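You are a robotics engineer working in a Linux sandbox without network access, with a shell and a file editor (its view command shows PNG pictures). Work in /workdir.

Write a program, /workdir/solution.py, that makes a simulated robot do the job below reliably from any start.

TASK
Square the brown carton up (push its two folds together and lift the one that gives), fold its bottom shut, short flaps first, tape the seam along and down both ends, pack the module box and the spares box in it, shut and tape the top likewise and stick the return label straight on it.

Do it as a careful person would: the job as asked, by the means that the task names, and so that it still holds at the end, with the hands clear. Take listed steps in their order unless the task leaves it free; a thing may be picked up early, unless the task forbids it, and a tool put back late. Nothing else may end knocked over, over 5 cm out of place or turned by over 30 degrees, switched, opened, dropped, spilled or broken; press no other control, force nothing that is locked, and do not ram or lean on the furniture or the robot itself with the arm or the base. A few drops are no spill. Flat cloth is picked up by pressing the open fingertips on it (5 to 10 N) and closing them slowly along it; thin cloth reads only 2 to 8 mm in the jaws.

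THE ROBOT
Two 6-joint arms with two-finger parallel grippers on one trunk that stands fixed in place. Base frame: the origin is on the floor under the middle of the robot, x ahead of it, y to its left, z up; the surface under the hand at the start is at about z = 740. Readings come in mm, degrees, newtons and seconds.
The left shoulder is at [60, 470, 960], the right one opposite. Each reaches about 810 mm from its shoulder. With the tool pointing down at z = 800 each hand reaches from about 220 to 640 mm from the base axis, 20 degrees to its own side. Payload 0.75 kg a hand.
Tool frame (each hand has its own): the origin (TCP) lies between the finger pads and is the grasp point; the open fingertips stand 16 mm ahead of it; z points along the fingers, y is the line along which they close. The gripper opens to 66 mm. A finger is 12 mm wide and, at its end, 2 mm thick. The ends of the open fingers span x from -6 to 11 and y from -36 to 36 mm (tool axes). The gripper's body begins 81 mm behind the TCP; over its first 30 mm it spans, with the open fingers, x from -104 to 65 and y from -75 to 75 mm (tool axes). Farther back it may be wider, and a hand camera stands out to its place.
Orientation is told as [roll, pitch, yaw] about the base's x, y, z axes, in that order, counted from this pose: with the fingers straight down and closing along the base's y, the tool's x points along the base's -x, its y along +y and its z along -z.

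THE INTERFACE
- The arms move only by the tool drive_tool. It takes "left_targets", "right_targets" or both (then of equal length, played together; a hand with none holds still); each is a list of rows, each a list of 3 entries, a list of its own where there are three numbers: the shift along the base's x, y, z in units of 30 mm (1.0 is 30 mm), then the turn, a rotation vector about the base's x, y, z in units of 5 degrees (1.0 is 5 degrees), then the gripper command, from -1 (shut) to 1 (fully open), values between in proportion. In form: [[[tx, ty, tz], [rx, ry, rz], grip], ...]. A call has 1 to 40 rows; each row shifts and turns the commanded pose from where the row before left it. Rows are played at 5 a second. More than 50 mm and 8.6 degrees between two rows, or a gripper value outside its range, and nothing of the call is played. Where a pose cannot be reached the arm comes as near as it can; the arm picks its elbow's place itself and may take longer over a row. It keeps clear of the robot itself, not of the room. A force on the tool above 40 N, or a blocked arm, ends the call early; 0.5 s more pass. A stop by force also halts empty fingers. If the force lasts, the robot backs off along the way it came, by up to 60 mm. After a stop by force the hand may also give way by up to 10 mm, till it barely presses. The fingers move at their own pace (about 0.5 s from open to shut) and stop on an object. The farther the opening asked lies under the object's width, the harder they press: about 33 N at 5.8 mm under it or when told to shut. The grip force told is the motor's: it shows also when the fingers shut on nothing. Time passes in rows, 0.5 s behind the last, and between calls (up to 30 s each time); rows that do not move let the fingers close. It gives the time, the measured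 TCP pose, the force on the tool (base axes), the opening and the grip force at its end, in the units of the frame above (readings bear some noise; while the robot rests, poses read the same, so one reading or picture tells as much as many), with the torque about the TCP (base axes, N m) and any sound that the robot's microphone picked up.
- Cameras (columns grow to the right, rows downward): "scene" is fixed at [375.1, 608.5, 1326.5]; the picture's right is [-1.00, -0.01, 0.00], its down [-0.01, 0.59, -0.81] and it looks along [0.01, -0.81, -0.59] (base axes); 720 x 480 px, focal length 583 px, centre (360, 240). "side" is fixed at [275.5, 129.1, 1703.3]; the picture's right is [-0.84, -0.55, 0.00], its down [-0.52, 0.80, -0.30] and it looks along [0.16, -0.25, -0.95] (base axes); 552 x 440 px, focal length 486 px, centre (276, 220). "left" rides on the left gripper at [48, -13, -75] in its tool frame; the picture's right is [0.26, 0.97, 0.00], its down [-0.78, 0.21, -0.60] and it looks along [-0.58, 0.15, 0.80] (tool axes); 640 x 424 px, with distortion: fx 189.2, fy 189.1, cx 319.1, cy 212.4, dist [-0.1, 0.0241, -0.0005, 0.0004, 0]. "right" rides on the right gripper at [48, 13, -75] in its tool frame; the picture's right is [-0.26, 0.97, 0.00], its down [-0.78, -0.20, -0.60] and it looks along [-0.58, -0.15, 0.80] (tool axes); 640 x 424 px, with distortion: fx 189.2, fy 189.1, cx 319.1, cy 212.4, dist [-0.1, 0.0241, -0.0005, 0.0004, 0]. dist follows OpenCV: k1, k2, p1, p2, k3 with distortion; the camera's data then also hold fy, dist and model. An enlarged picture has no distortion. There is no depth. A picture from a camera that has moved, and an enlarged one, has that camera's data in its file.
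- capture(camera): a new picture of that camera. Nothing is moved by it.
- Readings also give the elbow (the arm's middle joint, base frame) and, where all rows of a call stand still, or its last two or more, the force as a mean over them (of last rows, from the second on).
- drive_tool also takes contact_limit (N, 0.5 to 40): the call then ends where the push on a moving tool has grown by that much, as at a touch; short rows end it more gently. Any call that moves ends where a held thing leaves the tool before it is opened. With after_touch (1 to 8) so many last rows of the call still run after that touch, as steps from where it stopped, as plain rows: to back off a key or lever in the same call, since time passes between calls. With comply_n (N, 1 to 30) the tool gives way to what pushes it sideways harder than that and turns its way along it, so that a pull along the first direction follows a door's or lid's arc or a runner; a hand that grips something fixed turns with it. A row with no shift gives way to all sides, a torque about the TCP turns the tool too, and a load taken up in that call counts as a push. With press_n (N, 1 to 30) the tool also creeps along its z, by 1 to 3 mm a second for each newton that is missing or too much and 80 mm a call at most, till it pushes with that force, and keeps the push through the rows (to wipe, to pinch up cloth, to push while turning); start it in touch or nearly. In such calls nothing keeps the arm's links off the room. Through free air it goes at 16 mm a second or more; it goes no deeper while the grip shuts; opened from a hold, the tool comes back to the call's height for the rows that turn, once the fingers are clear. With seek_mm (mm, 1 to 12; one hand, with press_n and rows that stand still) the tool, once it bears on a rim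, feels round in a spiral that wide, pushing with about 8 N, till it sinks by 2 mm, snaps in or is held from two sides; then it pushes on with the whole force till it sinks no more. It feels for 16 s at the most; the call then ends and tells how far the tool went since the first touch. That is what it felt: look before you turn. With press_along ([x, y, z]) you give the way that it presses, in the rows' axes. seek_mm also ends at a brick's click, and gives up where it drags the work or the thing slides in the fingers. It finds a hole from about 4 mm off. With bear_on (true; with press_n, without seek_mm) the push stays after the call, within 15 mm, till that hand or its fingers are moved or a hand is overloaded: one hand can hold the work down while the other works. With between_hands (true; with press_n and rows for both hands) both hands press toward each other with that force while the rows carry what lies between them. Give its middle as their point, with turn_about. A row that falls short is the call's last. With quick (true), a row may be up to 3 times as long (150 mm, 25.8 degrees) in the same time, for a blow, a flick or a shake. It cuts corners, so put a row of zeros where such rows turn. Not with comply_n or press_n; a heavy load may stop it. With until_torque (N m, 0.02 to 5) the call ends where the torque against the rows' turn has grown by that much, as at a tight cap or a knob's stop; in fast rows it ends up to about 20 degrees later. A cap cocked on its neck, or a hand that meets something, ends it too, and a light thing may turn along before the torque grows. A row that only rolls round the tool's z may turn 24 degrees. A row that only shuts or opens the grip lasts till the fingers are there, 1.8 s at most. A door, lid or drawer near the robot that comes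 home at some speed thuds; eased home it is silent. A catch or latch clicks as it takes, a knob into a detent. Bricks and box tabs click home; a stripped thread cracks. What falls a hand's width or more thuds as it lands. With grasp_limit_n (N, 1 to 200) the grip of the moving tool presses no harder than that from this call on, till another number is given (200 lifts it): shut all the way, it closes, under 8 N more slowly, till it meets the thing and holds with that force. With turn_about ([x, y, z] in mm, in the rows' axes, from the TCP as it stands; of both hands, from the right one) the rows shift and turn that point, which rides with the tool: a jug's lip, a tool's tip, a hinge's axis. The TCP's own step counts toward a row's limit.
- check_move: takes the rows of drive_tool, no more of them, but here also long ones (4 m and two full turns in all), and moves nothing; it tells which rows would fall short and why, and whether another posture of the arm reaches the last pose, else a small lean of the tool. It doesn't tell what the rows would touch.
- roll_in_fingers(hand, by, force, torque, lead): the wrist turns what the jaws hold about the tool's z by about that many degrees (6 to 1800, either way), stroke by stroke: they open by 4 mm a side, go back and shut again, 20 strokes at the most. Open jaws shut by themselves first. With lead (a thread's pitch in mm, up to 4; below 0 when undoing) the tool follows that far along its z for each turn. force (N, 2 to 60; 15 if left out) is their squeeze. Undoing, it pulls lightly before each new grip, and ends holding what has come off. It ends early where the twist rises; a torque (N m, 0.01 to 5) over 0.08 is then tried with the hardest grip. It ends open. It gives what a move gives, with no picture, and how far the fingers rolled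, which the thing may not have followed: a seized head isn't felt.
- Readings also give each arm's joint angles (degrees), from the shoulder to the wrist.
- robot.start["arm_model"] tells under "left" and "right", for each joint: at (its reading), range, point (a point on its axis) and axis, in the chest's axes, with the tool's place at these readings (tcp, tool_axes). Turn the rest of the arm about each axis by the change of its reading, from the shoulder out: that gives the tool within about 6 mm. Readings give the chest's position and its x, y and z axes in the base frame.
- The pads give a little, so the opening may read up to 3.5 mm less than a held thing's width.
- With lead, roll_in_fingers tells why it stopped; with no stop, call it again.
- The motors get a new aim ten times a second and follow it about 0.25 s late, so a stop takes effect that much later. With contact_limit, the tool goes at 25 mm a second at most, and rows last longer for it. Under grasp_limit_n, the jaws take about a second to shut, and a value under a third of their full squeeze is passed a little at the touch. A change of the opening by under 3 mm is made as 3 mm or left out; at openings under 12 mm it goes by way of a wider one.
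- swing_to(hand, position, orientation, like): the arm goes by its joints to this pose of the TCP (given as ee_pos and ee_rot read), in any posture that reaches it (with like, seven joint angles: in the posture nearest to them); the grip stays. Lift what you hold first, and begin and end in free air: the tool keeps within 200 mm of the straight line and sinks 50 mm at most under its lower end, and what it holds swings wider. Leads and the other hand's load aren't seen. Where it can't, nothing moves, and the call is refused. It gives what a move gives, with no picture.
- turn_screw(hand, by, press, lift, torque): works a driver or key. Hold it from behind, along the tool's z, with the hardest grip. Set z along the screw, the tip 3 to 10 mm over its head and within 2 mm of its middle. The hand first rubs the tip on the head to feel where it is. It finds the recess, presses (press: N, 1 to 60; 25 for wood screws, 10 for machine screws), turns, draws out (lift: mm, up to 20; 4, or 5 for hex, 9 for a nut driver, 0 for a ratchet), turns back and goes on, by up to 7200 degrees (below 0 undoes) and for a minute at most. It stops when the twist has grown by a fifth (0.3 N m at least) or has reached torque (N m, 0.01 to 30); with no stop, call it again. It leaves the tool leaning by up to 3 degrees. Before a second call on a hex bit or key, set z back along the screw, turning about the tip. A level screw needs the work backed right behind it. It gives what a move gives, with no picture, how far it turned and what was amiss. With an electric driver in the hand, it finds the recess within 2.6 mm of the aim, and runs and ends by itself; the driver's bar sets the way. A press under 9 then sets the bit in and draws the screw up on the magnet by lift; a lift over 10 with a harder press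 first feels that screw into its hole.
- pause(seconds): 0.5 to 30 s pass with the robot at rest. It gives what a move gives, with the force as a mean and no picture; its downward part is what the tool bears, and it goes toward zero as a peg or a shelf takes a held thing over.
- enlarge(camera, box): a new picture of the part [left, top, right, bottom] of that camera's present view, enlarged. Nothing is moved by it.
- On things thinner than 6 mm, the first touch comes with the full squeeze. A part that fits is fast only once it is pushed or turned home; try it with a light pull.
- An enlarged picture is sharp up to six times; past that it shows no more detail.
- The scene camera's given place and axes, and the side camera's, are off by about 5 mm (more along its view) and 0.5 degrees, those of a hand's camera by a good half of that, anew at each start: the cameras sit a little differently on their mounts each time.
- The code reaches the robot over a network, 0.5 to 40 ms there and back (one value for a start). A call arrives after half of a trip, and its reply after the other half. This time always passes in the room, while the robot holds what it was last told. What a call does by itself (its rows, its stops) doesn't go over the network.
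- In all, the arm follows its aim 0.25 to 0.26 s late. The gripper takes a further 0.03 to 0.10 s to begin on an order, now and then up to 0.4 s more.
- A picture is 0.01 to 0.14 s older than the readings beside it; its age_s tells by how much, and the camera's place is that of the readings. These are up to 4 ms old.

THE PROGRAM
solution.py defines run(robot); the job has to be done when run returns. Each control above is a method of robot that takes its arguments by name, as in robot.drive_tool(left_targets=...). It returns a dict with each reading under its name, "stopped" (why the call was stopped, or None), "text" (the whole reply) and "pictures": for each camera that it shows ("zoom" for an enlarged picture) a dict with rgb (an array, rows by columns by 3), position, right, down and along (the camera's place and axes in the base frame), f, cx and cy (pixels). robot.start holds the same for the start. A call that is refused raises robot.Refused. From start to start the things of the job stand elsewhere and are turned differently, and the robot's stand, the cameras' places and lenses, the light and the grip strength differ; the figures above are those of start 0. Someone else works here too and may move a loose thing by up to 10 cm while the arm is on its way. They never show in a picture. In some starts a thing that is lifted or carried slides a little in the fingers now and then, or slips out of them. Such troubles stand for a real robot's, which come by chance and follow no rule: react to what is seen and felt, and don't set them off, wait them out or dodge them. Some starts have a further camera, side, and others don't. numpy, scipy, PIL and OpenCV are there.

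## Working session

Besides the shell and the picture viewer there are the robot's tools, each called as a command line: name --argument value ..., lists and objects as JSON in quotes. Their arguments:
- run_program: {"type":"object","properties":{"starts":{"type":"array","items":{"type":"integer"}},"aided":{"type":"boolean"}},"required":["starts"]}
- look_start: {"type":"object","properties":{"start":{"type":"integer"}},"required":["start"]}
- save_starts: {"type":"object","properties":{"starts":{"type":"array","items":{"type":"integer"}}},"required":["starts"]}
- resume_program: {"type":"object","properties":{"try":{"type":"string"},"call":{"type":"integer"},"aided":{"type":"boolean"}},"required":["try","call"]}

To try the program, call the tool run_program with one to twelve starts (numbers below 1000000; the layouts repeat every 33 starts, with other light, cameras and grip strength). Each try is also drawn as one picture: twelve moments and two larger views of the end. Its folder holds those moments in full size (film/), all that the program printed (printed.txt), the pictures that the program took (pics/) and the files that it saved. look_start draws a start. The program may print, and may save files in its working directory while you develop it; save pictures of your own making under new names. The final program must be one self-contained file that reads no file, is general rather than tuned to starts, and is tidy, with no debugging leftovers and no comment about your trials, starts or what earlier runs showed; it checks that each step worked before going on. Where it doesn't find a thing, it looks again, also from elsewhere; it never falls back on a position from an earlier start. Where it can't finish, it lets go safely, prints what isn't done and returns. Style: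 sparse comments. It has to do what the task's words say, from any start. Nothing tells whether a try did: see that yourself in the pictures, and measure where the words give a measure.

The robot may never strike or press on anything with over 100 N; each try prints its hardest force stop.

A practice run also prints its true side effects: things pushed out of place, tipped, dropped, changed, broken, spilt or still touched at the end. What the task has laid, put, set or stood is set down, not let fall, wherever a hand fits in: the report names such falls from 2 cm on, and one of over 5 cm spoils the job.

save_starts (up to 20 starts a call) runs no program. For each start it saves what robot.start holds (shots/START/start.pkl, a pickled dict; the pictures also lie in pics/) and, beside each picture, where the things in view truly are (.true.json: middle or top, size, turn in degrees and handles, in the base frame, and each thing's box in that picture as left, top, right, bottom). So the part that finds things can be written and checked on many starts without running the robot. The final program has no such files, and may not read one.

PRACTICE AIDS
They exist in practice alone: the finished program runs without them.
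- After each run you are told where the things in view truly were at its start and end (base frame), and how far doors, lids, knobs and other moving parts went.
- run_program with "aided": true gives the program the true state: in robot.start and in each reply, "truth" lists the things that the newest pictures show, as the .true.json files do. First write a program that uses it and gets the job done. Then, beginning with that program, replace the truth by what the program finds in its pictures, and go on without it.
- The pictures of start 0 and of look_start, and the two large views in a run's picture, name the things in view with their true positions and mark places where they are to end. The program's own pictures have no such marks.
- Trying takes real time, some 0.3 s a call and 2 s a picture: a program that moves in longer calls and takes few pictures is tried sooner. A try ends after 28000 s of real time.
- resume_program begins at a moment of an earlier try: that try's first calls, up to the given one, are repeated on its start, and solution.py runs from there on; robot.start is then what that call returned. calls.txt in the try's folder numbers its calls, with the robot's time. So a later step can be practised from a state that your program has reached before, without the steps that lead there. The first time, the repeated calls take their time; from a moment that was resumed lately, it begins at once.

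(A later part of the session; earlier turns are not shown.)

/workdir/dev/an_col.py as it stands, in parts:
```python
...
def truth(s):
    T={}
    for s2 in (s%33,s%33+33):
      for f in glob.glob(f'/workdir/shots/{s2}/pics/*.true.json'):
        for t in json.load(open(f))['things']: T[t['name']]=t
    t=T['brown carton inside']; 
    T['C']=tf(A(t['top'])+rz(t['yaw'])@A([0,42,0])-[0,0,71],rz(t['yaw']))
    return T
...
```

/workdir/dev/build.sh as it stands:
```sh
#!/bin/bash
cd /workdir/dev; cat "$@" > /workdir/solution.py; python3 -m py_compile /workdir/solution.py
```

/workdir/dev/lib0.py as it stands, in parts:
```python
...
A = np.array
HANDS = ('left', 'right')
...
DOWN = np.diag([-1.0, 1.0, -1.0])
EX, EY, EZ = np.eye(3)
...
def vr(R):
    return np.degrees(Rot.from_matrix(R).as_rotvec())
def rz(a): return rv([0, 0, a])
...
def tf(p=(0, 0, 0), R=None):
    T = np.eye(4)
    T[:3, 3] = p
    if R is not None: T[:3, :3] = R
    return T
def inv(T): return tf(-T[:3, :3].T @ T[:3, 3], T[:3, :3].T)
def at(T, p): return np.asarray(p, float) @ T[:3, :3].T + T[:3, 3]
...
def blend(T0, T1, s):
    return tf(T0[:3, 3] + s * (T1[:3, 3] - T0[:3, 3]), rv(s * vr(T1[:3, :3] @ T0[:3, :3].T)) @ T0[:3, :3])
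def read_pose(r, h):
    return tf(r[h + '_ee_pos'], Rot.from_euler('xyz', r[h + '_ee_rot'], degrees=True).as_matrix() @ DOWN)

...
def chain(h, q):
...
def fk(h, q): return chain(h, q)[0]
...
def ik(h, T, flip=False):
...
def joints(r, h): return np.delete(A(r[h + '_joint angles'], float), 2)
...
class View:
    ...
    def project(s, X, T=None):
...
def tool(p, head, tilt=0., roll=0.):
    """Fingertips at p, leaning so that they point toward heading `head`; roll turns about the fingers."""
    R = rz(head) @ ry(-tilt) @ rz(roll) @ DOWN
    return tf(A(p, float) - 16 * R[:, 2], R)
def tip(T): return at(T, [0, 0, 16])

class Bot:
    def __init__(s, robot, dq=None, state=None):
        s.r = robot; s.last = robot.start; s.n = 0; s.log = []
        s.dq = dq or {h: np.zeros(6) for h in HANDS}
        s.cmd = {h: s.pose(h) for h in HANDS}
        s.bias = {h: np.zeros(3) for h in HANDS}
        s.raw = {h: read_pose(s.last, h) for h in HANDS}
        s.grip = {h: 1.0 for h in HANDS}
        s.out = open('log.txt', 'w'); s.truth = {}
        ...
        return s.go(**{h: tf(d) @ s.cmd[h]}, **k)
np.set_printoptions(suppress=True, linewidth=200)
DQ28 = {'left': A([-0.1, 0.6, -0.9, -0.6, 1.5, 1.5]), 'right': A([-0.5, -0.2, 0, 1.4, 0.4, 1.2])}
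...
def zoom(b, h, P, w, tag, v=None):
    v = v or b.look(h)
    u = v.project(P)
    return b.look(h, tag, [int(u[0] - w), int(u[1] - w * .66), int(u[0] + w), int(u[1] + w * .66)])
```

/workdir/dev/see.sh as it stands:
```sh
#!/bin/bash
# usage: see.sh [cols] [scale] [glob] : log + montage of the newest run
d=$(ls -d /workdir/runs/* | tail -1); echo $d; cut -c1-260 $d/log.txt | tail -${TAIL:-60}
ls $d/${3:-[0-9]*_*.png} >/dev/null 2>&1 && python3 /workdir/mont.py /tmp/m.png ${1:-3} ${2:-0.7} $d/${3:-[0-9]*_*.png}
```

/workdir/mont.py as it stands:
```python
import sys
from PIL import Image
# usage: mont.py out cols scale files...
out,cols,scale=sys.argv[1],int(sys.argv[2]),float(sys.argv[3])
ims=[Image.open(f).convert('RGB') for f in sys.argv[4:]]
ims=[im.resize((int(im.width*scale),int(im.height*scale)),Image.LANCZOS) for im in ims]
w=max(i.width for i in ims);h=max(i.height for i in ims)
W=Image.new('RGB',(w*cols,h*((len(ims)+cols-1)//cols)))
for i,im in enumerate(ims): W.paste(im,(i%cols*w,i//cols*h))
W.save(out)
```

```bash
cd /workdir/dev; cut -c1-330 ../runs/015_start28/log.txt | head -24; python3 - <<'EOF'
import pickle
L=pickle.load(open('/workdir/runs/015_start28/log.pkl','rb'))
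print(L[3]['r']['text']); print(L[4]['r']['text'])
EOF
```

```text
[1] l [239. 260. 886.] e[-0. -0. -4.] F[ 6. -7. -1.] w0.0 | r [ 296. -447.  886.] e[-4.  3. -5.] F[-6.  3.  0.] w0.0
[2] l [240. 259. 760.] e[ 0. -1. -0.] F[ 1. -1.  4.] w0.0 | r [ 295. -448.  758.] e[-5.  2. -2.] F[-4.  1.  5.] w0.0
[3] l [240. 259. 748.] e[-0. -1.  2.] F[ 2. -1.  4.] w0.0 | r [ 296. -448.  747.] e[-4.  2.  1.] F[-8.  0. 20.] w0.0
[4] l [239. 259. 748.] e[-1. -1.  8.] F[-1.  1.  1.] w0.0 | r [ 294. -448.  747.] e[-6.  2.  7.] F[-1.  0.  1.] w0.2 stopped: stopped in row 2 (right hand): the force on the tool passed its limit at 43 N (the readings are from after the stop); the left hand out of reach, approached as far as the arm can: row 1 (row 1: the arm wo
[5] l [239. 259. 747.] e[-1. -1. 11.] F[-3.  1.  6.] w0.0 | r [ 295. -448.  747.] e[-5.  1. 10.] F[-10.  -6.  30.] w0.0 left hand out of reach, approached as far as the arm can: row 2 (row 2: the arm would meet the robot's body; short by 4.0 mm and 0 stops so far: 1, the hardest at 43 N
[6] l [239. 259. 747.] e[-1. -1. 15.] F[-1.  1.  0.] w0.0 | r [ 294. -448.  747.] e[-5.  2. 15.] F[1. 0. 4.] w0.0 stopped: stopped in row 2 (right hand): the force on the tool passed its limit at 47 N (the readings are from after the stop); the left hand out of reach, approached as far as the arm can: row 1 (row 1: the arm would
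[7] l [239. 259. 747.] e[-1. -9. 15.] F[-1.  0.  3.] w0.0 | r [ 295. -448.  747.] e[-5. -6. 15.] F[-6. -8. 23.] w0.0 left hand out of reach, approached as far as the arm can: row 1 (row 1: the arm would meet the robot's body; short by 5.0 mm and 0 stops so far: 2, the hardest at 47 N
[8] l [239. 267. 745.] e[-0. -9. 13.] F[ 3. -4. -2.] w0.0 | r [ 295. -448.  747.] e[ -5. -14.  15.] F[ -9. -18.  28.] w0.0 stops so far: 2, the hardest at 47 N
[9] l [237. 274. 744.] e[ -2. -10.  12.] F[-4.  4.  1.] w0.0 | r [ 295. -448.  747.] e[ -6. -22.  15.] F[-1.  0.  1.] w0.0 stopped: stopped in row 3 (right hand): the force on the tool passed its limit at 47 N (the readings are from after the stop); the stops so far: 3, the hardest at 47 N stopped in row 3 (right hand): the forc
[10] l [238. 274. 744.] e[-2. 14. 12.] F[-3.  4.  2.] w0.0 | r [ 295. -448.  747.] e[-5.  2. 15.] F[-8.  1. 14.] w0.0 left hand out of reach, approached as far as the arm can: row 1 (row 1: the arm would meet the robot's body; short by 4.0 mm and 0 stops so far: 3, the hardest at 47 N
[11] l [239. 261. 744.] e[-1. 13. 12.] F[-3.  4.  3.] w0.0 | r [ 294. -451.  747.] e[-6. 11. 15.] F[-4. 10. 10.] w0.0 stops so far: 3, the hardest at 47 N
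[12] l [238. 249. 744.] e[-2. 13. 12.] F[-3.  6.  2.] w0.0 | r [ 293. -459.  747.] e[-7. 15. 15.] F[-5. 12. 13.] w0.0 stops so far: 3, the hardest at 47 N
[13] l [238. 271. 742.] e[-2. 11. 10.] F[ 5. -6. -5.] w0.0 | r [ 294. -458.  747.] e[-7. -9. 15.] F[-11. -18.  26.] w0.0 stops so far: 3, the hardest at 47 N
[14] l [242. 274. 742.] e[-4. 14. 10.] F[-3.  2. -3.] w0.0 | r [ 294. -458.  747.] e[-12.  -9.  15.] F[-21. -13.  28.] w0.0 stops so far: 3, the hardest at 47 N
[15] l [246. 271. 743.] e[-6. 11. 11.] F[ 2. -1.  1.] w0.0 | r [ 294. -458.  747.] e[-18.  -9.  15.] F[ 2. -4.  2.] w0.0 stopped: stopped in row 2 (right hand): the force on the tool passed its limit at 42 N (the readings are from after the stop); the stops so far: 4, the hardest at 47 N stopped in row 2 (right hand): the force 
[16] l [246. 271. 743.] e[ 6. 11. 11.] F[ 3. -1.  2.] w0.0 | r [ 294. -459.  747.] e[-6. -9. 15.] F[-5. -8. 19.] w0.0 left hand out of reach, approached as far as the arm can: row 1 (row 1: the arm would meet the robot's body; short by 4.0 mm and 0 stops so far: 4, the hardest at 47 N
[17] l [236. 275. 741.] e[ 3. 14.  7.] F[ 4. -5. -7.] w0.0 | r [ 294. -458.  747.] e[-1. -9. 13.] F[ 6. -6.  6.] w0.0 stops so far: 4, the hardest at 47 N
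[18] l [232. 274. 742.] e[ 4. 13.  8.] F[ 5. -4. -6.] w0.0 | r [ 293. -458.  747.] e[ 4. -8. 13.] F[12. -2.  3.] w0.0 stops so far: 4, the hardest at 47 N
[19] l [238. 276. 744.] e[-2. 15.  8.] F[-2.  2. -5.] w0.0 | r [ 294. -457.  748.] e[-7. -7. 12.] F[-6.  2.  3.] w0.0 stops so far: 4, the hardest at 47 N
[20] l [241. 274. 892.] e[ 1. 13.  2.] F[-0. -0. -6.] w0.0 | r [ 291. -454.  898.] e[-9. -5.  7.] F[-0.  1. -6.] w0.0 stops so far: 4, the hardest at 47 N
[21] l [251. 273. 900.] e[ 1. 13. 10.] F[-7.  2. -1.] w0.0 | r [ 293. -457.  898.] e[-7. -7.  8.] F[-6.  0. -3.] w0.0 stops so far: 4, the hardest at 47 N
[22] l [253. 272. 773.] e[ 4. 12. 13.] F[ 0. -0.  4.] w0.0 | r [ 297. -457.  775.] e[-3. -7. 15.] F[ 2. -1.  3.] w0.0 stops so far: 4, the hardest at 47 N
[23] l [253. 273. 759.] e[ 3. 13. 12.] F[-2.  1.  3.] w0.0 | r [ 297. -457.  760.] e[-3. -7. 14.] F[2. 1. 4.] w0.0 stops so far: 4, the hardest at 47 N
[24] l [252. 273. 751.] e[ 2. 13. 11.] F[-3.  1.  5.] w0.0 | r [ 297. -457.  753.] e[-3. -7. 13.] F[2. 1. 4.] w0.0 stops so far: 4, the hardest at 47 N
clock: 7.6
left_ee_pos: [238.0, 258.4, 764.6]
left_ee_rot: [0.3, -1.1, -91.3]
left_contact_force: [-0.9, 0.6, 1.1]
left_moment: [-0.05, -0.14, -0.01]
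left_gripper_width: 0.0
left_grip_force: 21.3
left_joint angles: [49.5, 15.7, 0.0, 137.6, 1.1, 25.7, -42.8]
left_elbow: [150.1, 365.0, 1233.0]
left hand out of reach, approached as far as the arm can: row 1 (row 1: the arm would meet the robot's body; short by 6.0 mm and 0.0 degrees)
right_ee_pos: [290.6, -458.3, 756.8]
right_ee_rot: [-0.3, -41.0, 93.0]
right_contact_force: [-0.7, 0.0, 1.2]
right_moment: [0.2, 0.02, 0.11]
right_gripper_width: 0.2
right_grip_force: 0.4
right_joint angles: [-26.8, 27.5, 0.0, 138.3, 49.1, 49.2, -164.0]
right_elbow: [231.0, -555.9, 1199.1]
left joints allow a turn about the tool's z of: [130.0, -220.0]
right joints allow a turn about the tool's z of: [340.0, -10.0]
chest position: [-0.0, 0.2, 960.0]
chest axes: [[1.0, 0.0001, 0.0001], [-0.0001, 1.0, 0.0], [-0.0001, 0.0, 1.0]]
stops so far: 1, the hardest at 43 N
stopped in row 2 (right hand): the force on the tool passed its limit at 43 N (the readings are from after the stop); the commanded pose is now the measured one
clock: 8.6
left_ee_pos: [238.2, 258.4, 764.2]
left_ee_rot: [0.3, -1.1, -91.4]
left_contact_force: [-2.6, 1.1, 5.5]
left_moment: [0.19, 0.12, -0.08]
left_gripper_width: 0.0
left_grip_force: 20.7
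left_joint angles: [49.5, 15.9, 0.0, 137.6, 1.2, 25.5, -43.0]
left_elbow: [150.1, 364.0, 1231.9]
left hand out of reach, approached as far as the arm can: row 2 (row 2: the arm would meet the robot's body; short by 4.0 mm and 0.0 degrees)
right_ee_pos: [291.0, -458.4, 756.4]
right_ee_rot: [-0.5, -40.9, 93.1]
right_contact_force: [-10.0, -6.0, 29.7]
right_moment: [0.28, 0.27, 0.17]
right_gripper_width: 0.0
right_grip_force: 0.2
right_joint angles: [-26.7, 27.5, 0.0, 138.3, 49.2, 49.0, -164.1]
right_elbow: [231.0, -555.9, 1199.1]
left joints allow a turn about the tool's z of: [20.0, -130.0]
right joints allow a turn about the tool's z of: [340.0, -10.0]
chest position: [-0.4, 0.5, 960.0]
chest axes: [[1.0, 0.0, 0.0006], [0.0, 1.0, -0.0004], [-0.0006, 0.0004, 1.0]]
stops so far: 1, the hardest at 43 N
```

```bash
cd /workdir/dev; python3 - <<'EOF'
s=open('lib0.py').read()
head=s[:s.index('class Bot:')]
new='''
STIFF = np.radians([77, 265, 227, 45, 55, 20])
DRAG = A([0.15, 0.42, 0.4, 0.12, 0.12, 0.2])
def lead(h, q, push, load):
    """Joint offsets that make up for the arm's own sag, a carried load and a push at the fingertips."""
    T, P, ax = chain(h, q)
    def torque(p, F, n=6): return (ax * np.cross(p - P, F)).sum(1) * (np.arange(6) < n) / 1000
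    return (torque(P[2], 3 * EZ, 2) + torque(P[3], 6.5 * EZ, 3) + torque(tip(T), push) + torque(at(T, load[1]), load[0] * EZ)) / STIFF

class Bot:
    KEEP = ('cmd', 'raw', 'way', 'push', 'load', 'grip', 'n', 'dq', 'memo')
    def __init__(s, robot, dq=None, state=None):
        s.r = robot; s.last = robot.start; s.n = 0; s.log = []; s.memo = {}
        s.dq = dq or {h: np.zeros(6) for h in HANDS}
        s.cmd = {h: s.pose(h) for h in HANDS}
        s.raw = {h: tf(read_pose(s.last, h)[:3, 3] + [1, 0, 7.5], DOWN) for h in HANDS}
        s.way = {h: np.zeros(6) for h in HANDS}
        s.push = {h: np.zeros(3) for h in HANDS}
        s.load = {h: (0, np.zeros(3)) for h in HANDS}
        s.grip = {h: 1.0 for h in HANDS}
        s.out = open('log.txt', 'w'); s.truth = {}
        if state: s.__dict__.update(state)
    def say(s, *a):
        print(f'[{s.n}]', *a, file=s.out, flush=True)
    def pose(s, h):
        q = joints(s.last, h)
        return fk(h, q + s.dq[h]) @ inv(fk(h, q)) @ read_pose(s.last, h)
    def angles(s, h, T):
        q = ik(h, T, joints(s.last, h)[4] < 0)
        if q is None: raise ValueError(f'{h} cannot reach {T[:3, 3].round()}')
        return q
    def force(s, h): return A(s.last[h + '_contact_force'])
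    def width(s, h): return s.last[h + '_gripper_width']
    def call(s, name, **k):
        s.n += 1
        r = getattr(s.r, name)(**k)
        if 'left_ee_pos' in r: s.last = r
        return r
    def record(s, tag, r):
        s.log.append(dict(tag=tag, n=s.n, r=r, state=pickle.loads(pickle.dumps({k: getattr(s, k) for k in s.KEEP}))))
    def save(s): pickle.dump(s.log, open('log.pkl', 'wb'))
    def look(s, cam, tag='', box=None):
        r = s.call('capture', camera=cam) if box is None else s.call('enlarge', camera=cam, box=box)
        s.now = {t['name']: t for t in r.get('truth', [])}
        s.truth.update(s.now)
        s.record(tag or cam, {**s.last, **r})
        v = View(list(r['pictures'].values())[0])
        if tag: cv2.imwrite(f'{s.n:03d}_{tag}.png', v.rgb[..., ::-1])
        return v
    def report(s):
        o = []
        for n, t in s.now.items():
            if n == 'brown carton': o.append(f"C{A(t['centre']).astype(int)} y{t['yaw']:.0f} t{t['tilt']}")
            elif 'carton' in n and 'now' in t and not ('wall' in n and 'back' in n): o.append(''.join(w[0] for w in n.split()[2:4]) + f"={t['now']:.0f}")
            elif 'gun' in n or 'tape' in n: o.append(f"{n}{A(t['centre']).astype(int)} y{t.get('yaw')} t{t.get('tilt')}")
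        s.say('TRUE', ' '.join(sorted(o)))
    def snap(s, tag, cam='scene', centre=None, size=220):
        box = None
        if centre is not None:
            v = s.fixed[cam]; u = v.project(centre); H, W = v.rgb.shape[:2]
            w = min(size * v.f / np.linalg.norm(A(centre) - v.T[:3, 3]), H / 2)
            u = np.clip(u, [w, w], [W - w, H - w])
            box = [int(u[0] - w), int(u[1] - w * H / W), int(u[0] + w), int(u[1] + w * H / W)]
        v = s.look(cam, tag, box); s.report()
        return v
    def go(s, left=None, right=None, gl=None, gr=None, fl=None, fr=None, step=30., turn=6., hold=0, rows=1, **k):
        paths = {h: (p if isinstance(p, list) else [p]) for h, p in zip(HANDS, (left, right)) if p is not None}
        push = dict(s.push)
        for h, g, f in zip(HANDS, (gl, gr), (fl, fr)):
            if g is not None: s.grip[h] = g
            if f is not None: push[h] = A(f, float)
            if h not in paths and (g is not None or f is not None): paths[h] = [s.cmd[h]]
        m = max(len(p) for p in paths.values())
        paths = {h: [s.cmd[h]] + p + [p[-1]] * (m - len(p)) for h, p in paths.items()}
        seq = {h: [] for h in paths}
        for i in range(m):
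            n = rows
            for p in paths.values():
                n = max(n, np.linalg.norm(p[i + 1][:3, 3] - p[i][:3, 3]) / step, np.linalg.norm(vr(p[i + 1][:3, :3] @ p[i][:3, :3].T)) / turn)
            n = int(np.ceil(n - 1e-6))
            for h, p in paths.items(): seq[h] += [blend(p[i], p[i + 1], (j + 1) / n) for j in range(n)]
        for h, p in seq.items():
            p = [(T, s.push[h] + (push[h] - s.push[h]) * (i + 1) / len(p)) for i, T in enumerate(p)]
            seq[h] = p + p[-1:] * hold
        for i in range(0, len(next(iter(seq.values()))), 36):
            out = {}
            for h in seq:
                out[h] = []
                for T, F in seq[h][i:i + 36]:
                    q = s.angles(h, T)
                    s.way[h] = np.clip(s.way[h] + (q - s.angles(h, s.cmd[h])) / 0.2, -1, 1)
                    out[h].append(fk(h, q - s.dq[h] + lead(h, q, F, s.load[h]) + DRAG * s.way[h]))
                    s.cmd[h] = T; s.push[h] = F
            targets = {h + '_targets': [] for h in out}
            for Us in zip(*out.values()):
                d = {h: (U[:3, 3] - s.raw[h][:3, 3], vr(U[:3, :3] @ s.raw[h][:3, :3].T)) for h, U in zip(out, Us)}
                n = int(max(max(np.linalg.norm(a) / 49, np.linalg.norm(b) / 8.4) for a, b in d.values())) + 1
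                for h, U in zip(out, Us):
                    targets[h + '_targets'] += [[(d[h][0] / 30 / n).tolist(), (d[h][1] / 5 / n).tolist(), float(s.grip[h])]] * n
                    s.raw[h] = U
            r = s.call('drive_tool', **targets, **k)
            extra = [f'{a}: {b}'[:150] for a, b in r.items() if not any(w in a for w in ('_ee_', 'contact_force', 'moment', 'gripper_width', 'grip_force', 'joint', 'elbow', 'chest', 'text', 'clock', 'truth', 'pictures', 'mean force', 'so far', 'stopped in')) and b is not None]
            s.say(' | '.join(f"{h[0]} {tip(s.pose(h)).round(0)} e{(tip(s.pose(h)) - tip(s.cmd[h])).round(0)} {np.linalg.norm(vr(s.pose(h)[:3, :3] @ s.cmd[h][:3, :3].T)):.0f}d F{s.force(h).round(0)} w{r[h + '_gripper_width']}" for h in seq).replace('. ', ' ').replace('.]', ']').replace('  ', ' '), *extra)
            if r['stopped']:
                for h in seq: s.cmd[h] = s.pose(h); s.raw[h] = read_pose(r, h); s.push[h] = np.zeros(3)
            s.record('go', r)
            if r['stopped']: break
        return r
    def settle(s, *hs, tol=1.0, n=3):
        for i in range(n):
            off = [h for h in hs if np.linalg.norm(tip(s.cmd[h]) - tip(s.pose(h))) > tol or np.linalg.norm(vr(s.pose(h)[:3, :3] @ s.cmd[h][:3, :3].T)) > tol]
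            if not off: break
            for h in off:
                e = s.angles(h, s.cmd[h]) - s.angles(h, s.pose(h))
                turn = (np.abs(e) > 0.12) & (np.abs(e) < 3)
                s.raw[h] = fk(h, s.angles(h, s.raw[h]) - e * np.where(turn & (e * s.way[h] < 0), 0.5, 1))
                s.way[h] = np.where(turn, np.sign(e), s.way[h])
            s.go(**{h: s.cmd[h] for h in off}, hold=1)
    def shift(s, h, d, **k):
        return s.go(**{h: tf(d) @ s.cmd[h]}, **k)
'''
tail=s[s.index('np.set_printoptions'):]
open('lib1.py','w').write(head+new+tail)
EOF
cat > t_sq.py <<'EOF'

def main(b):
    C = tf([358.5, -160, 740], rz(-90.2)); ex = C[:3, 0]
    mid = at(C, [60, 0, 50])
    L = lambda x, z: tool(at(C, [x, 0, z]), -90, 45, 90)
    Rr = lambda x, z, t=44: tool(at(C, [x, 0, z]), 90, t, 0)
    b.go(left=L(-125, 150), right=Rr(265, 150), gl=-1, gr=-0.4)
    b.go(left=L(-115, 20), right=Rr(260, 25))
    b.settle('left', 'right')
    b.go(left=L(-115, 3), right=Rr(260, 7), step=4, hold=1)
    b.settle('left', 'right')
    def see():
        b.snap('a', 'side', centre=mid, size=260)
    b.go(left=L(-103, 2), right=Rr(245, 6), step=4, hold=1)
    see()
    b.go(fl=6 * ex, fr=-6 * ex, rows=5, hold=1)
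    see()
    b.go(right=Rr(245, 26), step=4, hold=1)
    see()
    for f in (9, 12, 15, 18, 21):
        b.go(fl=f * ex, fr=-f * ex, rows=3, hold=2)
        see()
        if b.truth['brown carton left wall']['now'] > 5: break
EOF
./build.sh lib1.py t_sq.py
```

```text
(no output)
```

run_program --starts '[28]' --aided true

```text
start 28: the program ran to its end; ended at 26 s after 25 calls; force stops 0; side effects: rc module is still touched; picture: runs/016_start28/film.png
truly, at the start (base frame, mm): brown carton middle [359.0, -160.0, 742.0], turned -90.0 degrees; module box middle [288.0, 29.0, 755.0], turned 1.0 degrees; brown carton inside top [317.0, -160.0, 813.0], turned -90.0 degrees; spares box middle [296.0, 159.0, 756.0], turned -97.0 degrees; return label middle [446.0, 105.0, 815.0], turned -68.0 degrees; label feeder middle [477.0, 117.0, 777.0], turned -68.0 degrees; brown carton back wall middle [358.0, -300.0, 751.0], turned to 178.0 degrees (shut 90.0, open 0.0); brown carton left wall middle [359.0, -130.0, 748.0], turned to 2.0 degrees (shut 90.0, open 0.0); brown carton back bottom flap middle [274.0, -300.0, 751.0], turned to 0.0 degrees (shut 90.0, open 0.0); brown carton back top flap middle [442.0, -301.0, 751.0], turned to 0.0 degrees (shut 90.0, open 0.0); brown carton right wall middle [358.0, -330.0, 744.0], turned to 2.0 degrees (shut 90.0, open 0.0); brown carton front bottom flap middle [275.0, -160.0, 742.0], turned to 0.0 degrees (shut 90.0, open 0.0); brown carton left bottom flap middle [279.0, -130.0, 748.0], turned to 0.0 degrees (shut 90.0, open 0.0); power socket middle [325.0, 310.0, 749.0], turned 3.0 degrees; guide pin middle [390.0, 310.0, 753.0], turned -87.0 degrees; brown carton front top flap middle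 [443.0, -161.0, 742.0], turned to 0.0 degrees (shut 90.0, open 0.0)
truly, at the end (base frame, mm): brown carton middle [359.0, -155.0, 742.0], turned -90.0 degrees; module box middle [261.0, -1.0, 755.0], turned -5.0 degrees; brown carton inside top [316.0, -155.0, 813.0], turned -90.0 degrees; spares box middle [296.0, 159.0, 756.0], turned -97.0 degrees; return label middle [446.0, 105.0, 815.0], turned -68.0 degrees; brown carton left wall middle [359.0, -124.0, 748.0], turned to 2.0 degrees (shut 90.0, open 0.0); brown carton left bottom flap middle [279.0, -125.0, 748.0], turned to 0.0 degrees (shut 90.0, open 0.0); brown carton right wall middle [359.0, -325.0, 744.0], turned to 2.0 degrees (shut 90.0, open 0.0); brown carton right bottom flap middle [279.0, -325.0, 744.0], turned to -0.0 degrees (shut 90.0, open 0.0); brown carton front bottom flap middle [275.0, -155.0, 742.0], turned to 0.0 degrees (shut 90.0, open 0.0); brown carton back wall middle [359.0, -295.0, 751.0], turned to 178.0 degrees (shut 90.0, open 0.0); brown carton back bottom flap middle [275.0, -295.0, 751.0], turned to 0.0 degrees (shut 90.0, open 0.0); brown carton right top flap middle [439.0, -325.0, 744.0], turned to -0.0 degrees (shut 90.0, open 0.0); brown carton left top flap middle [439.0, -124.0, 748.0], turned to 0.0 degrees (shut 90.0, open 0.0); brown carton back top flap middle [442.0, -294.0, 751.0], turned to 0.0 degrees (shut 90.0, open 0.0); brown carton front top flap middle [442.0, -155.0, 742.0], turned to 0.0 degrees (shut 90.0, open 0.0)
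truly, parts that move: brown carton back wall turns from 90 (shut) to 0 (open) degrees: 178 at the start, 178 to 178 on the way, 178 at the end; brown carton left wall turns from 90 (shut) to 0 (open) degrees: 2 at the start, 2 to 2 on the way, 2 at the end; brown carton back bottom flap turns from 90 (shut) to 0 (open) degrees: 0 at the start, 0 to 0 on the way, 0 at the end; brown carton back top flap turns from 90 (shut) to 0 (open) degrees: 0 at the start, 0 to 0 on the way, 0 at the end; brown carton right wall turns from 90 (shut) to 0 (open) degrees: 2 at the start, 2 to 2 on the way, 2 at the end; brown carton front bottom flap turns from 90 (shut) to 0 (open) degrees: 0 at the start, 0 to 0 on the way, 0 at the end; brown carton left bottom flap turns from 90 (shut) to 0 (open) degrees: 0 at the start, 0 to 0 on the way, 0 at the end; brown carton front top flap turns from 90 (shut) to 0 (open) degrees: 0 at the start, 0 to 0 on the way, 0 at the end
```

```bash
cd /workdir/dev; ./see.sh 4 0.6
```

```text
/workdir/runs/016_start28
[1] l [358 -34 890] e[-1 1 0] 1d F[ 1 -0 4] w0.0 | r [ 357 -425 888] e[-1 0 -2] 0d F[-7 3 1] w19.5
[2] l [359 -46 760] e[-0 -1 0] 0d F[-5 7 5] w0.0 | r [ 356 -420 762] e[-2 -0 -3] 0d F[-6 1 5] w19.5
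[3] l [358 -45 757] e[-1 0 -3] 0d F[ 1 -0 1] w0.0 | r [ 357 -420 763] e[-0 0 -2] 0d F[-0 -0 -7] w19.5
[4] l [358 -44 757] e[-1 1 -3] 1d F[-2 1 -3] w0.0 | r [ 358 -420 765] e[ 0 0 -0] 0d F[-2 1 -7] w19.5
[5] l [360 -45 760] e[ 1 -0 0] 0d F[-2 0 -3] w0.0
[6] l [361 -46 751] e[ 2 -1 8] 1d F[-6 7 6] w0.0 | r [ 359 -419 749] e[2 1 2] 0d F[-6 1 5] w19.5
[7] l [362 -47 750] e[ 4 -2 7] 1d F[-5 8 12] w0.0 | r [ 359 -420 748] e[1 0 1] 0d F[-3 1 6] w19.2
[8] l [363 -47 749] e[ 4 -2 6] 1d F[ 5 -3 12] w0.0 | r [ 359 -420 748] e[ 1 -0 1] 1d F[ 8 -3 6] w19.0
[9] l [362 -47 749] e[ 3 -2 6] 1d F[-7 6 21] w0.0 | r [ 358 -420 748] e[ 1 -0 1] 0d F[-0 1 6] w19.8
[10] l [368 -55 747] e[9 2 5] 1d F[-7 13 22] w0.0 | r [ 359 -419 747] e[ 2 -14  1] 2d F[ 1 -15 13] w18.5
[11] TRUE C[ 359 -160  742] y-90 t0 bb=0 bt=0 fb=0 ft=0 lb=0 lt=0 lw=2 rb=-0 rt=-0 rw=2
[12] l [368 -57 747] e[ 9 -0 5] 1d F[-0 10 17] w0.0 | r [ 355 -403 748] e[-3 2 2] 1d F[ 2 -4 5] w19.5
[13] TRUE C[ 359 -160  742] y-90 t0 bb=0 bt=0 fb=0 ft=0 lb=0 lt=0 lw=2 rb=-0 rt=-0 rw=2
[14] r [ 350 -396 764] e[-8 9 -2] 2d F[ 5 -2 -8] w19.5
[15] TRUE C[ 359 -154  742] y-90 t0 bb=0 bt=0 fb=0 ft=0 lb=0 lt=0 lw=2 rb=-0 rt=-0 rw=2
[16] l [362 -62 748] e[ 3 -5 6] 1d F[-1 9 14] w0.0 | r [ 347 -391 765] e[-10 14 -1] 3d F[ 4 -1 -7] w19.5
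[17] TRUE C[ 359 -154  742] y-90 t0 bb=0 bt=0 fb=0 ft=0 lb=0 lt=0 lw=2 rb=-0 rt=-0 rw=2
[18] l [345 -74 749] e[-14 -17  7] 2d F[4 0 6] w0.0 | r [ 345 -385 767] e[-13 20  1] 4d F[ 4 -1 -6] w19.5
[19] TRUE C[ 359 -155  742] y-90 t0 bb=0 bt=0 fb=0 ft=0 lb=0 lt=0 lw=2 rb=-0 rt=-0 rw=2
[20] l [341 -75 748] e[-18 -18  6] 2d F[-2 7 7] w0.0 | r [ 343 -381 769] e[-15 24  3] 5d F[ 3 -2 -7] w19.5
[21] TRUE C[ 359 -155  742] y-90 t0 bb=0 bt=0 fb=0 ft=0 lb=0 lt=0 lw=2 rb=-0 rt=-0 rw=2
[22] l [329 -82 749] e[-29 -25  7] 3d F[1 1 1] w0.0 | r [ 342 -378 769] e[-16 27  3] 5d F[ 5 -2 -7] w19.5
[23] TRUE C[ 359 -155  742] y-90 t0 bb=0 bt=0 fb=0 ft=0 lb=0 lt=0 lw=2 rb=-0 rt=-0 rw=2
[24] l [322 -87 750] e[-37 -30  8] 4d F[-1 4 9] w0.0 | r [ 340 -372 771] e[-18 33  5] 6d F[ 6 -1 -6] w19.5
[25] TRUE C[ 359 -155  742] y-90 t0 bb=0 bt=0 fb=0 ft=0 lb=0 lt=0 lw=2 rb=-0 rt=-0 rw=2
```

View /workdir/runs/016_start28/film.png

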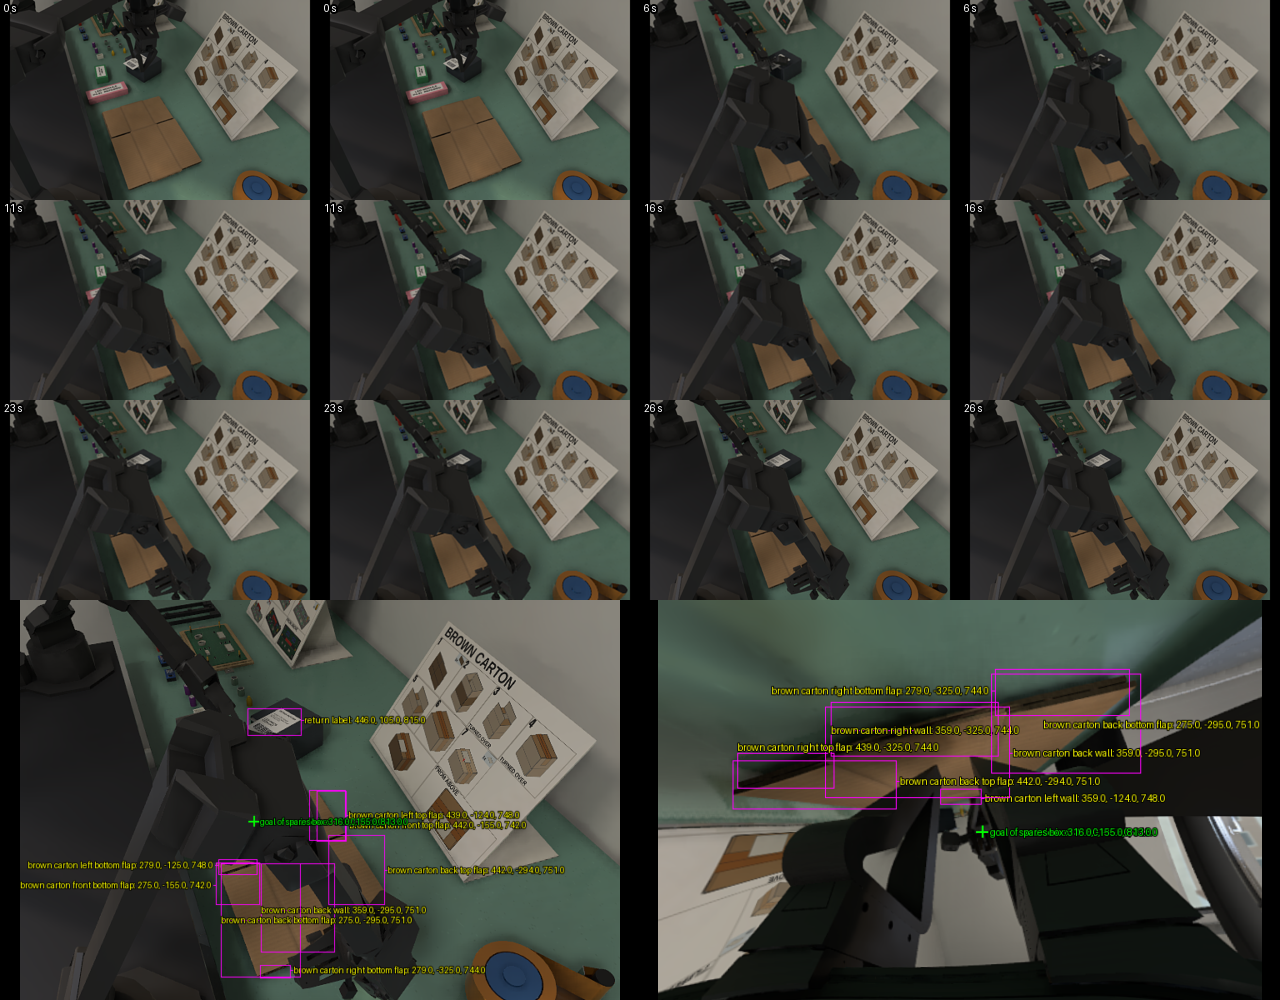

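```bash
cd /workdir/dev; cat > t_sq.py <<'EOF'

def main(b):
    C = tf([358.5, -160, 740], rz(-90.2)); ex = C[:3, 0]
    mid = at(C, [60, 0, 50])
    L = lambda x, z: tool(at(C, [x, 0, z]), -90, 30, 90)
    Rr = lambda x, z, t=35: tool(at(C, [x, 0, z]), 90, t, -90)
    b.go(left=L(-125, 150), right=Rr(265, 150), gl=-1, gr=-1)
    b.go(left=L(-108, 20), right=Rr(255, 25))
    b.settle('left', 'right')
    b.go(left=L(-108, 0), right=Rr(255, 6.5), step=4, hold=1)
    b.go(fl=-8 * EZ, rows=3, hold=1)
    b.settle('right', tol=0.7)
    def see():
        b.snap('a', 'side', centre=mid, size=260)
    zoom(b, 'right', at(C, [242, 0, 5]), 50, 'r')
    b.go(right=Rr(236, 6.5), step=4, hold=1)
    zoom(b, 'right', at(C, [236, 0, 5]), 50, 'r')
    zoom(b, 'left', at(C, [-105, 0, 5]), 50, 'l')
    b.go(fl=6 * ex - 8 * EZ, fr=-6 * ex, rows=5, hold=1)
    see()
    b.go(right=Rr(236, 26), step=4, hold=1)
    zoom(b, 'right', at(C, [236, 0, 25]), 50, 'r')
    see()
    for f in (9, 12, 15, 18, 21, 24):
        b.go(fl=f * .7 * ex - 8 * EZ, fr=-f * ex, rows=3, hold=2)
        see()
        if b.truth['brown carton left wall']['now'] > 5: break
EOF
./build.sh lib1.py t_sq.py
```

```text
(no output)
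```

run_program --starts '[28]' --aided true

```text
start 28: the program ran to its end; ended at 27 s after 35 calls; force stops 0; side effects: rc carton is still touched; rc carton right is still touched; picture: runs/017_start28/film.png
truly, at the start (base frame, mm): brown carton middle [359.0, -160.0, 742.0], turned -90.0 degrees; module box middle [288.0, 29.0, 755.0], turned 1.0 degrees; brown carton inside top [317.0, -160.0, 813.0], turned -90.0 degrees; spares box middle [296.0, 159.0, 756.0], turned -97.0 degrees; return label middle [446.0, 105.0, 815.0], turned -68.0 degrees; label feeder middle [477.0, 117.0, 777.0], turned -68.0 degrees; brown carton back wall middle [358.0, -300.0, 751.0], turned to 178.0 degrees (shut 90.0, open 0.0); brown carton left wall middle [359.0, -130.0, 748.0], turned to 2.0 degrees (shut 90.0, open 0.0); brown carton back bottom flap middle [274.0, -300.0, 751.0], turned to 0.0 degrees (shut 90.0, open 0.0); brown carton back top flap middle [442.0, -301.0, 751.0], turned to 0.0 degrees (shut 90.0, open 0.0); brown carton right wall middle [358.0, -330.0, 744.0], turned to 2.0 degrees (shut 90.0, open 0.0); brown carton front bottom flap middle [275.0, -160.0, 742.0], turned to 0.0 degrees (shut 90.0, open 0.0); brown carton left bottom flap middle [279.0, -130.0, 748.0], turned to 0.0 degrees (shut 90.0, open 0.0); power socket middle [325.0, 310.0, 749.0], turned 3.0 degrees; guide pin middle [390.0, 310.0, 753.0], turned -87.0 degrees; brown carton front top flap middle [443.0, -161.0, 742.0], turned to 0.0 degrees (shut 90.0, open 0.0)
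truly, at the end (base frame, mm): brown carton middle [359.0, -152.0, 750.0], turned -91.0 degrees; module box middle [288.0, 29.0, 755.0], turned 1.0 degrees; brown carton inside top [317.0, -145.0, 821.0], turned -91.0 degrees; spares box middle [296.0, 159.0, 756.0], turned -97.0 degrees; return label middle [446.0, 105.0, 815.0], turned -68.0 degrees; brown carton left wall middle [359.0, -121.0, 754.0], turned to 2.0 degrees (shut 90.0, open 0.0); brown carton right wall middle [355.0, -321.0, 766.0], turned to 2.0 degrees (shut 90.0, open 0.0); brown carton back wall middle [355.0, -290.0, 770.0], turned to 178.0 degrees (shut 90.0, open 0.0); brown carton left bottom flap middle [279.0, -119.0, 754.0], turned to 0.0 degrees (shut 90.0, open 0.0); brown carton left top flap middle [439.0, -123.0, 754.0], turned to 0.0 degrees (shut 90.0, open 0.0); brown carton right bottom flap middle [275.0, -319.0, 766.0], turned to -0.0 degrees (shut 90.0, open 0.0); brown carton front bottom flap middle [275.0, -150.0, 750.0], turned to 0.0 degrees (shut 90.0, open 0.0); brown carton front top flap middle [442.0, -154.0, 750.0], turned to 0.0 degrees (shut 90.0, open 0.0); brown carton back top flap middle [439.0, -292.0, 770.0], turned to 0.0 degrees (shut 90.0, open 0.0); brown carton back bottom flap middle [272.0, -288.0, 770.0], turned to 0.0 degrees (shut 90.0, open 0.0); label feeder middle [477.0, 117.0, 777.0], turned -68.0 degrees
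truly, parts that move: brown carton back wall turns from 90 (shut) to 0 (open) degrees: 178 at the start, 178 to 178 on the way, 178 at the end; brown carton left wall turns from 90 (shut) to 0 (open) degrees: 2 at the start, 2 to 2 on the way, 2 at the end; brown carton back bottom flap turns from 90 (shut) to 0 (open) degrees: 0 at the start, 0 to 0 on the way, 0 at the end; brown carton back top flap turns from 90 (shut) to 0 (open) degrees: 0 at the start, 0 to 0 on the way, 0 at the end; brown carton right wall turns from 90 (shut) to 0 (open) degrees: 2 at the start, 2 to 2 on the way, 2 at the end; brown carton front bottom flap turns from 90 (shut) to 0 (open) degrees: 0 at the start, 0 to 0 on the way, 0 at the end; brown carton left bottom flap turns from 90 (shut) to 0 (open) degrees: 0 at the start, 0 to 0 on the way, 0 at the end; brown carton front top flap turns from 90 (shut) to 0 (open) degrees: 0 at the start, 0 to 0 on the way, 0 at the end
```

```bash
cd /workdir/dev; ./see.sh 3 0.6 '*_[rl].png'
```

```text
/workdir/runs/017_start28
[1] l [357 -35 890] e[-2 0 -0] 1d F[-5 8 1] w0.0 | r [ 357 -425 889] e[-1 -0 -1] 0d F[ 1 -0 3] w0.0
[2] l [358 -53 761] e[-1 -1 1] 0d F[-6 9 4] w0.0 | r [ 354 -415 763] e[-3 -0 -2] 0d F[-1 -1 4] w0.0
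[3] l [357 -52 758] e[-2 0 -2] 0d F[ 2 -2 1] w0.0 | r [ 358 -414 763] e[ 0 1 -2] 0d F[-2 0 -4] w0.0
[4] l [359 -51 760] e[ 0 1 -0] 0d F[-7 8 3] w0.0 | r [ 358 -414 764] e[ 1 1 -1] 0d F[-2 0 -7] w0.0
[5] r [ 357 -415 765] e[-1 0 0] 0d F[ 6 -1 -8] w0.0
[6] l [360 -52 743] e[1 0 3] 0d F[-5 6 4] w0.0 | r [ 359 -416 749] e[ 1 -1 2] 0d F[-5 -0 5] w0.0
[7] l [360 -51 739] e[ 1 1 -1] 0d F[ 1 -0 9] w0.0
[8] r [ 359 -415 747] e[1 0 1] 0d F[ 3 -2 4] w0.0
[9] r [ 357 -415 746] e[-1 0 -0] 0d F[ 3 -1 4] w0.0
[10] r [ 357 -415 746] e[-0 -0 -0] 0d F[-6 1 3] w0.0
[13] r [ 355 -397 745] e[-2 -1 -2] 1d F[ 6 -3 -6] w0.0
[18] l [360 -51 739] e[ 1 1 -1] 0d F[-1 8 11] w0.0 | r [ 352 -392 745] e[-5 4 -1] 1d F[ 0 -4 -4] w0.0
[19] TRUE C[ 359 -152  742] y-91 t0 bb=0 bt=0 fb=0 ft=0 lb=0 lt=0 lw=2 rb=-0 rt=-0 rw=2
[20] r [ 354 -391 765] e[-3 5 -1] 1d F[ 6 -4 -8] w0.0
[23] TRUE C[ 359 -152  748] y-91 t4 bb=0 bt=0 fb=0 ft=0 lb=0 lt=0 lw=2 rb=-0 rt=-0 rw=2
[24] l [360 -52 739] e[ 1 0 -1] 0d F[-3 12 10] w0.0 | r [ 353 -391 767] e[-5 5 1] 2d F[ 3 -7 -5] w0.0
[25] TRUE C[ 359 -152  749] y-91 t4 bb=0 bt=0 fb=0 ft=0 lb=0 lt=0 lw=2 rb=-0 rt=-0 rw=2
[26] l [360 -52 739] e[ 1 0 -1] 0d F[-4 11 10] w0.0 | r [ 352 -390 767] e[-5 6 1] 2d F[ 1 -9 -5] w0.0
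[27] TRUE C[ 358 -152  749] y-91 t4 bb=0 bt=0 fb=0 ft=0 lb=0 lt=0 lw=2 rb=-0 rt=-0 rw=2
[28] l [360 -52 739] e[ 1 0 -1] 0d F[ 0 11 11] w0.0 | r [ 352 -390 768] e[-6 6 2] 2d F[ 5 -14 -5] w0.0
[29] TRUE C[ 358 -152  749] y-91 t4 bb=0 bt=0 fb=0 ft=0 lb=0 lt=0 lw=2 rb=-0 rt=-0 rw=2
[30] l [360 -52 739] e[ 1 0 -1] 0d F[-4 19 11] w0.0 | r [ 352 -390 768] e[-6 6 2] 2d F[ 2 -17 -5] w0.0
[31] TRUE C[ 359 -152  749] y-91 t4 bb=0 bt=0 fb=0 ft=0 lb=0 lt=0 lw=2 rb=-0 rt=-0 rw=2
[32] l [360 -52 739] e[ 1 0 -1] 0d F[-3 20 13] w0.0 | r [ 352 -390 770] e[-6 6 4] 2d F[ 0 -21 -1] w0.0
[33] TRUE C[ 358 -152  750] y-91 t5 bb=0 bt=0 fb=0 ft=0 lb=0 lt=0 lw=2 rb=-0 rt=-0 rw=2
[34] l [360 -52 739] e[ 2 0 -1] 0d F[-3 22 15] w0.0 | r [ 352 -390 771] e[-6 6 5] 3d F[ 2 -23 -4] w0.0
[35] TRUE C[ 359 -152  750] y-91 t5 bb=0 bt=0 fb=0 ft=0 lb=0 lt=0 lw=2 rb=-0 rt=-0 rw=2
```

View /tmp/m.png

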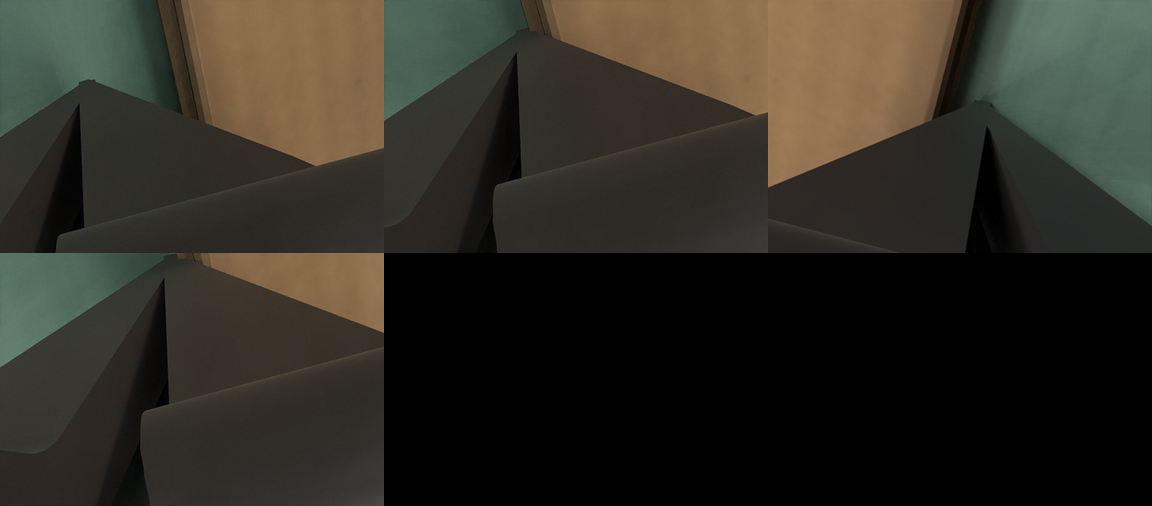

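```bash
cd /workdir/dev; cat > t_sq.py <<'EOF'

def main(b):
    C = tf([358.5, -160, 740], rz(-90.2)); ex = C[:3, 0]
    mid = at(C, [60, 0, 50])
    L = lambda x, z: tool(at(C, [x, 0, z]), -90, 30, 90)
    Rr = lambda x, z, t=35: tool(at(C, [x, 0, z]), 90, t, -90)
    b.go(left=L(-125, 150), right=Rr(265, 150), gl=-1, gr=-1)
    b.go(left=L(-108, 20), right=Rr(255, 25))
    b.settle('left', 'right')
    b.go(left=L(-108, 0), right=Rr(250, 8.5), step=4, hold=1)
    b.go(fl=-8 * EZ, rows=3, hold=1)
    def see():
        b.snap('a', 'side', centre=mid, size=260)
    b.go(right=Rr(242, 8.5), step=4, hold=1)
    b.settle('right', tol=0.7)
    b.go(right=Rr(236, 8.5), step=4, hold=1)
    zoom(b, 'right', at(C, [236, 0, 5]), 50, 'r')
    b.go(fl=6 * ex - 8 * EZ, fr=-6 * ex, rows=5, hold=1)
    b.go(right=Rr(233, 26), step=4, hold=1)
    see()
    for f in (12, 16, 20, 23, 26, 29, 32):
        b.go(fl=f * .7 * ex - 8 * EZ, fr=-f * ex, rows=3, hold=2)
        see()
        if b.truth['brown carton left wall']['now'] > 5: break
    zoom(b, 'right', at(C, [233, 0, 25]), 50, 'r')
EOF
./build.sh lib1.py t_sq.py
```

```text
(no output)
```

run_program --starts '[28]' --aided true

```text
start 28: the program ran to its end; ended at 19 s after 20 calls; force stops 0; side effects: rc carton is still touched; rc carton right is still touched; rc carton back is still touched; picture: runs/018_start28/film.png
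truly, at the start (base frame, mm): brown carton middle [359.0, -160.0, 742.0], turned -90.0 degrees; module box middle [288.0, 29.0, 755.0], turned 1.0 degrees; brown carton inside top [317.0, -160.0, 813.0], turned -90.0 degrees; spares box middle [296.0, 159.0, 756.0], turned -97.0 degrees; return label middle [446.0, 105.0, 815.0], turned -68.0 degrees; label feeder middle [477.0, 117.0, 777.0], turned -68.0 degrees; brown carton back wall middle [358.0, -300.0, 751.0], turned to 178.0 degrees (shut 90.0, open 0.0); brown carton left wall middle [359.0, -130.0, 748.0], turned to 2.0 degrees (shut 90.0, open 0.0); brown carton back bottom flap middle [274.0, -300.0, 751.0], turned to 0.0 degrees (shut 90.0, open 0.0); brown carton back top flap middle [442.0, -301.0, 751.0], turned to 0.0 degrees (shut 90.0, open 0.0); brown carton right wall middle [358.0, -330.0, 744.0], turned to 2.0 degrees (shut 90.0, open 0.0); brown carton front bottom flap middle [275.0, -160.0, 742.0], turned to 0.0 degrees (shut 90.0, open 0.0); brown carton left bottom flap middle [279.0, -130.0, 748.0], turned to 0.0 degrees (shut 90.0, open 0.0); power socket middle [325.0, 310.0, 749.0], turned 3.0 degrees; guide pin middle [390.0, 310.0, 753.0], turned -87.0 degrees; brown carton front top flap middle [443.0, -161.0, 742.0], turned to 0.0 degrees (shut 90.0, open 0.0)
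truly, at the end (base frame, mm): brown carton middle [359.0, -152.0, 742.0], turned -90.0 degrees; module box middle [288.0, 29.0, 755.0], turned 1.0 degrees; brown carton inside top [317.0, -152.0, 813.0], turned -90.0 degrees; spares box middle [296.0, 159.0, 756.0], turned -97.0 degrees; return label middle [446.0, 105.0, 815.0], turned -68.0 degrees; brown carton left wall middle [359.0, -120.0, 759.0], turned to 11.1 degrees (shut 90.0, open 0.0); brown carton right wall middle [358.0, -321.0, 755.0], turned to 11.1 degrees (shut 90.0, open 0.0); brown carton back wall middle [358.0, -289.0, 773.0], turned to 168.9 degrees (shut 90.0, open 0.0); brown carton left top flap middle [439.0, -121.0, 759.0], turned to 0.0 degrees (shut 90.0, open 0.0); brown carton left bottom flap middle [279.0, -120.0, 759.0], turned to 0.0 degrees (shut 90.0, open 0.0); brown carton right bottom flap middle [278.0, -321.0, 755.0], turned to -0.0 degrees (shut 90.0, open 0.0); brown carton back bottom flap middle [275.0, -289.0, 773.0], turned to 0.0 degrees (shut 90.0, open 0.0); brown carton front top flap middle [443.0, -152.0, 742.0], turned to 0.0 degrees (shut 90.0, open 0.0); brown carton front bottom flap middle [275.0, -152.0, 742.0], turned to 0.0 degrees (shut 90.0, open 0.0); brown carton back top flap middle [442.0, -290.0, 773.0], turned to 0.0 degrees (shut 90.0, open 0.0); label feeder middle [477.0, 117.0, 777.0], turned -68.0 degrees
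truly, parts that move: brown carton back wall turns from 90 (shut) to 0 (open) degrees: 178 at the start, 168.9 to 178 on the way, 168.9 at the end; brown carton left wall turns from 90 (shut) to 0 (open) degrees: 2 at the start, 2 to 11.1 on the way, 11.1 at the end; brown carton back bottom flap turns from 90 (shut) to 0 (open) degrees: 0 at the start, 0 to 0 on the way, 0 at the end; brown carton back top flap turns from 90 (shut) to 0 (open) degrees: 0 at the start, 0 to 0 on the way, 0 at the end; brown carton right wall turns from 90 (shut) to 0 (open) degrees: 2 at the start, 2 to 11.1 on the way, 11.1 at the end; brown carton front bottom flap turns from 90 (shut) to 0 (open) degrees: 0 at the start, 0 to 0 on the way, 0 at the end; brown carton left bottom flap turns from 90 (shut) to 0 (open) degrees: 0 at the start, 0 to 0 on the way, 0 at the end; brown carton front top flap turns from 90 (shut) to 0 (open) degrees: 0 at the start, 0 to 0 on the way, 0 at the end
```

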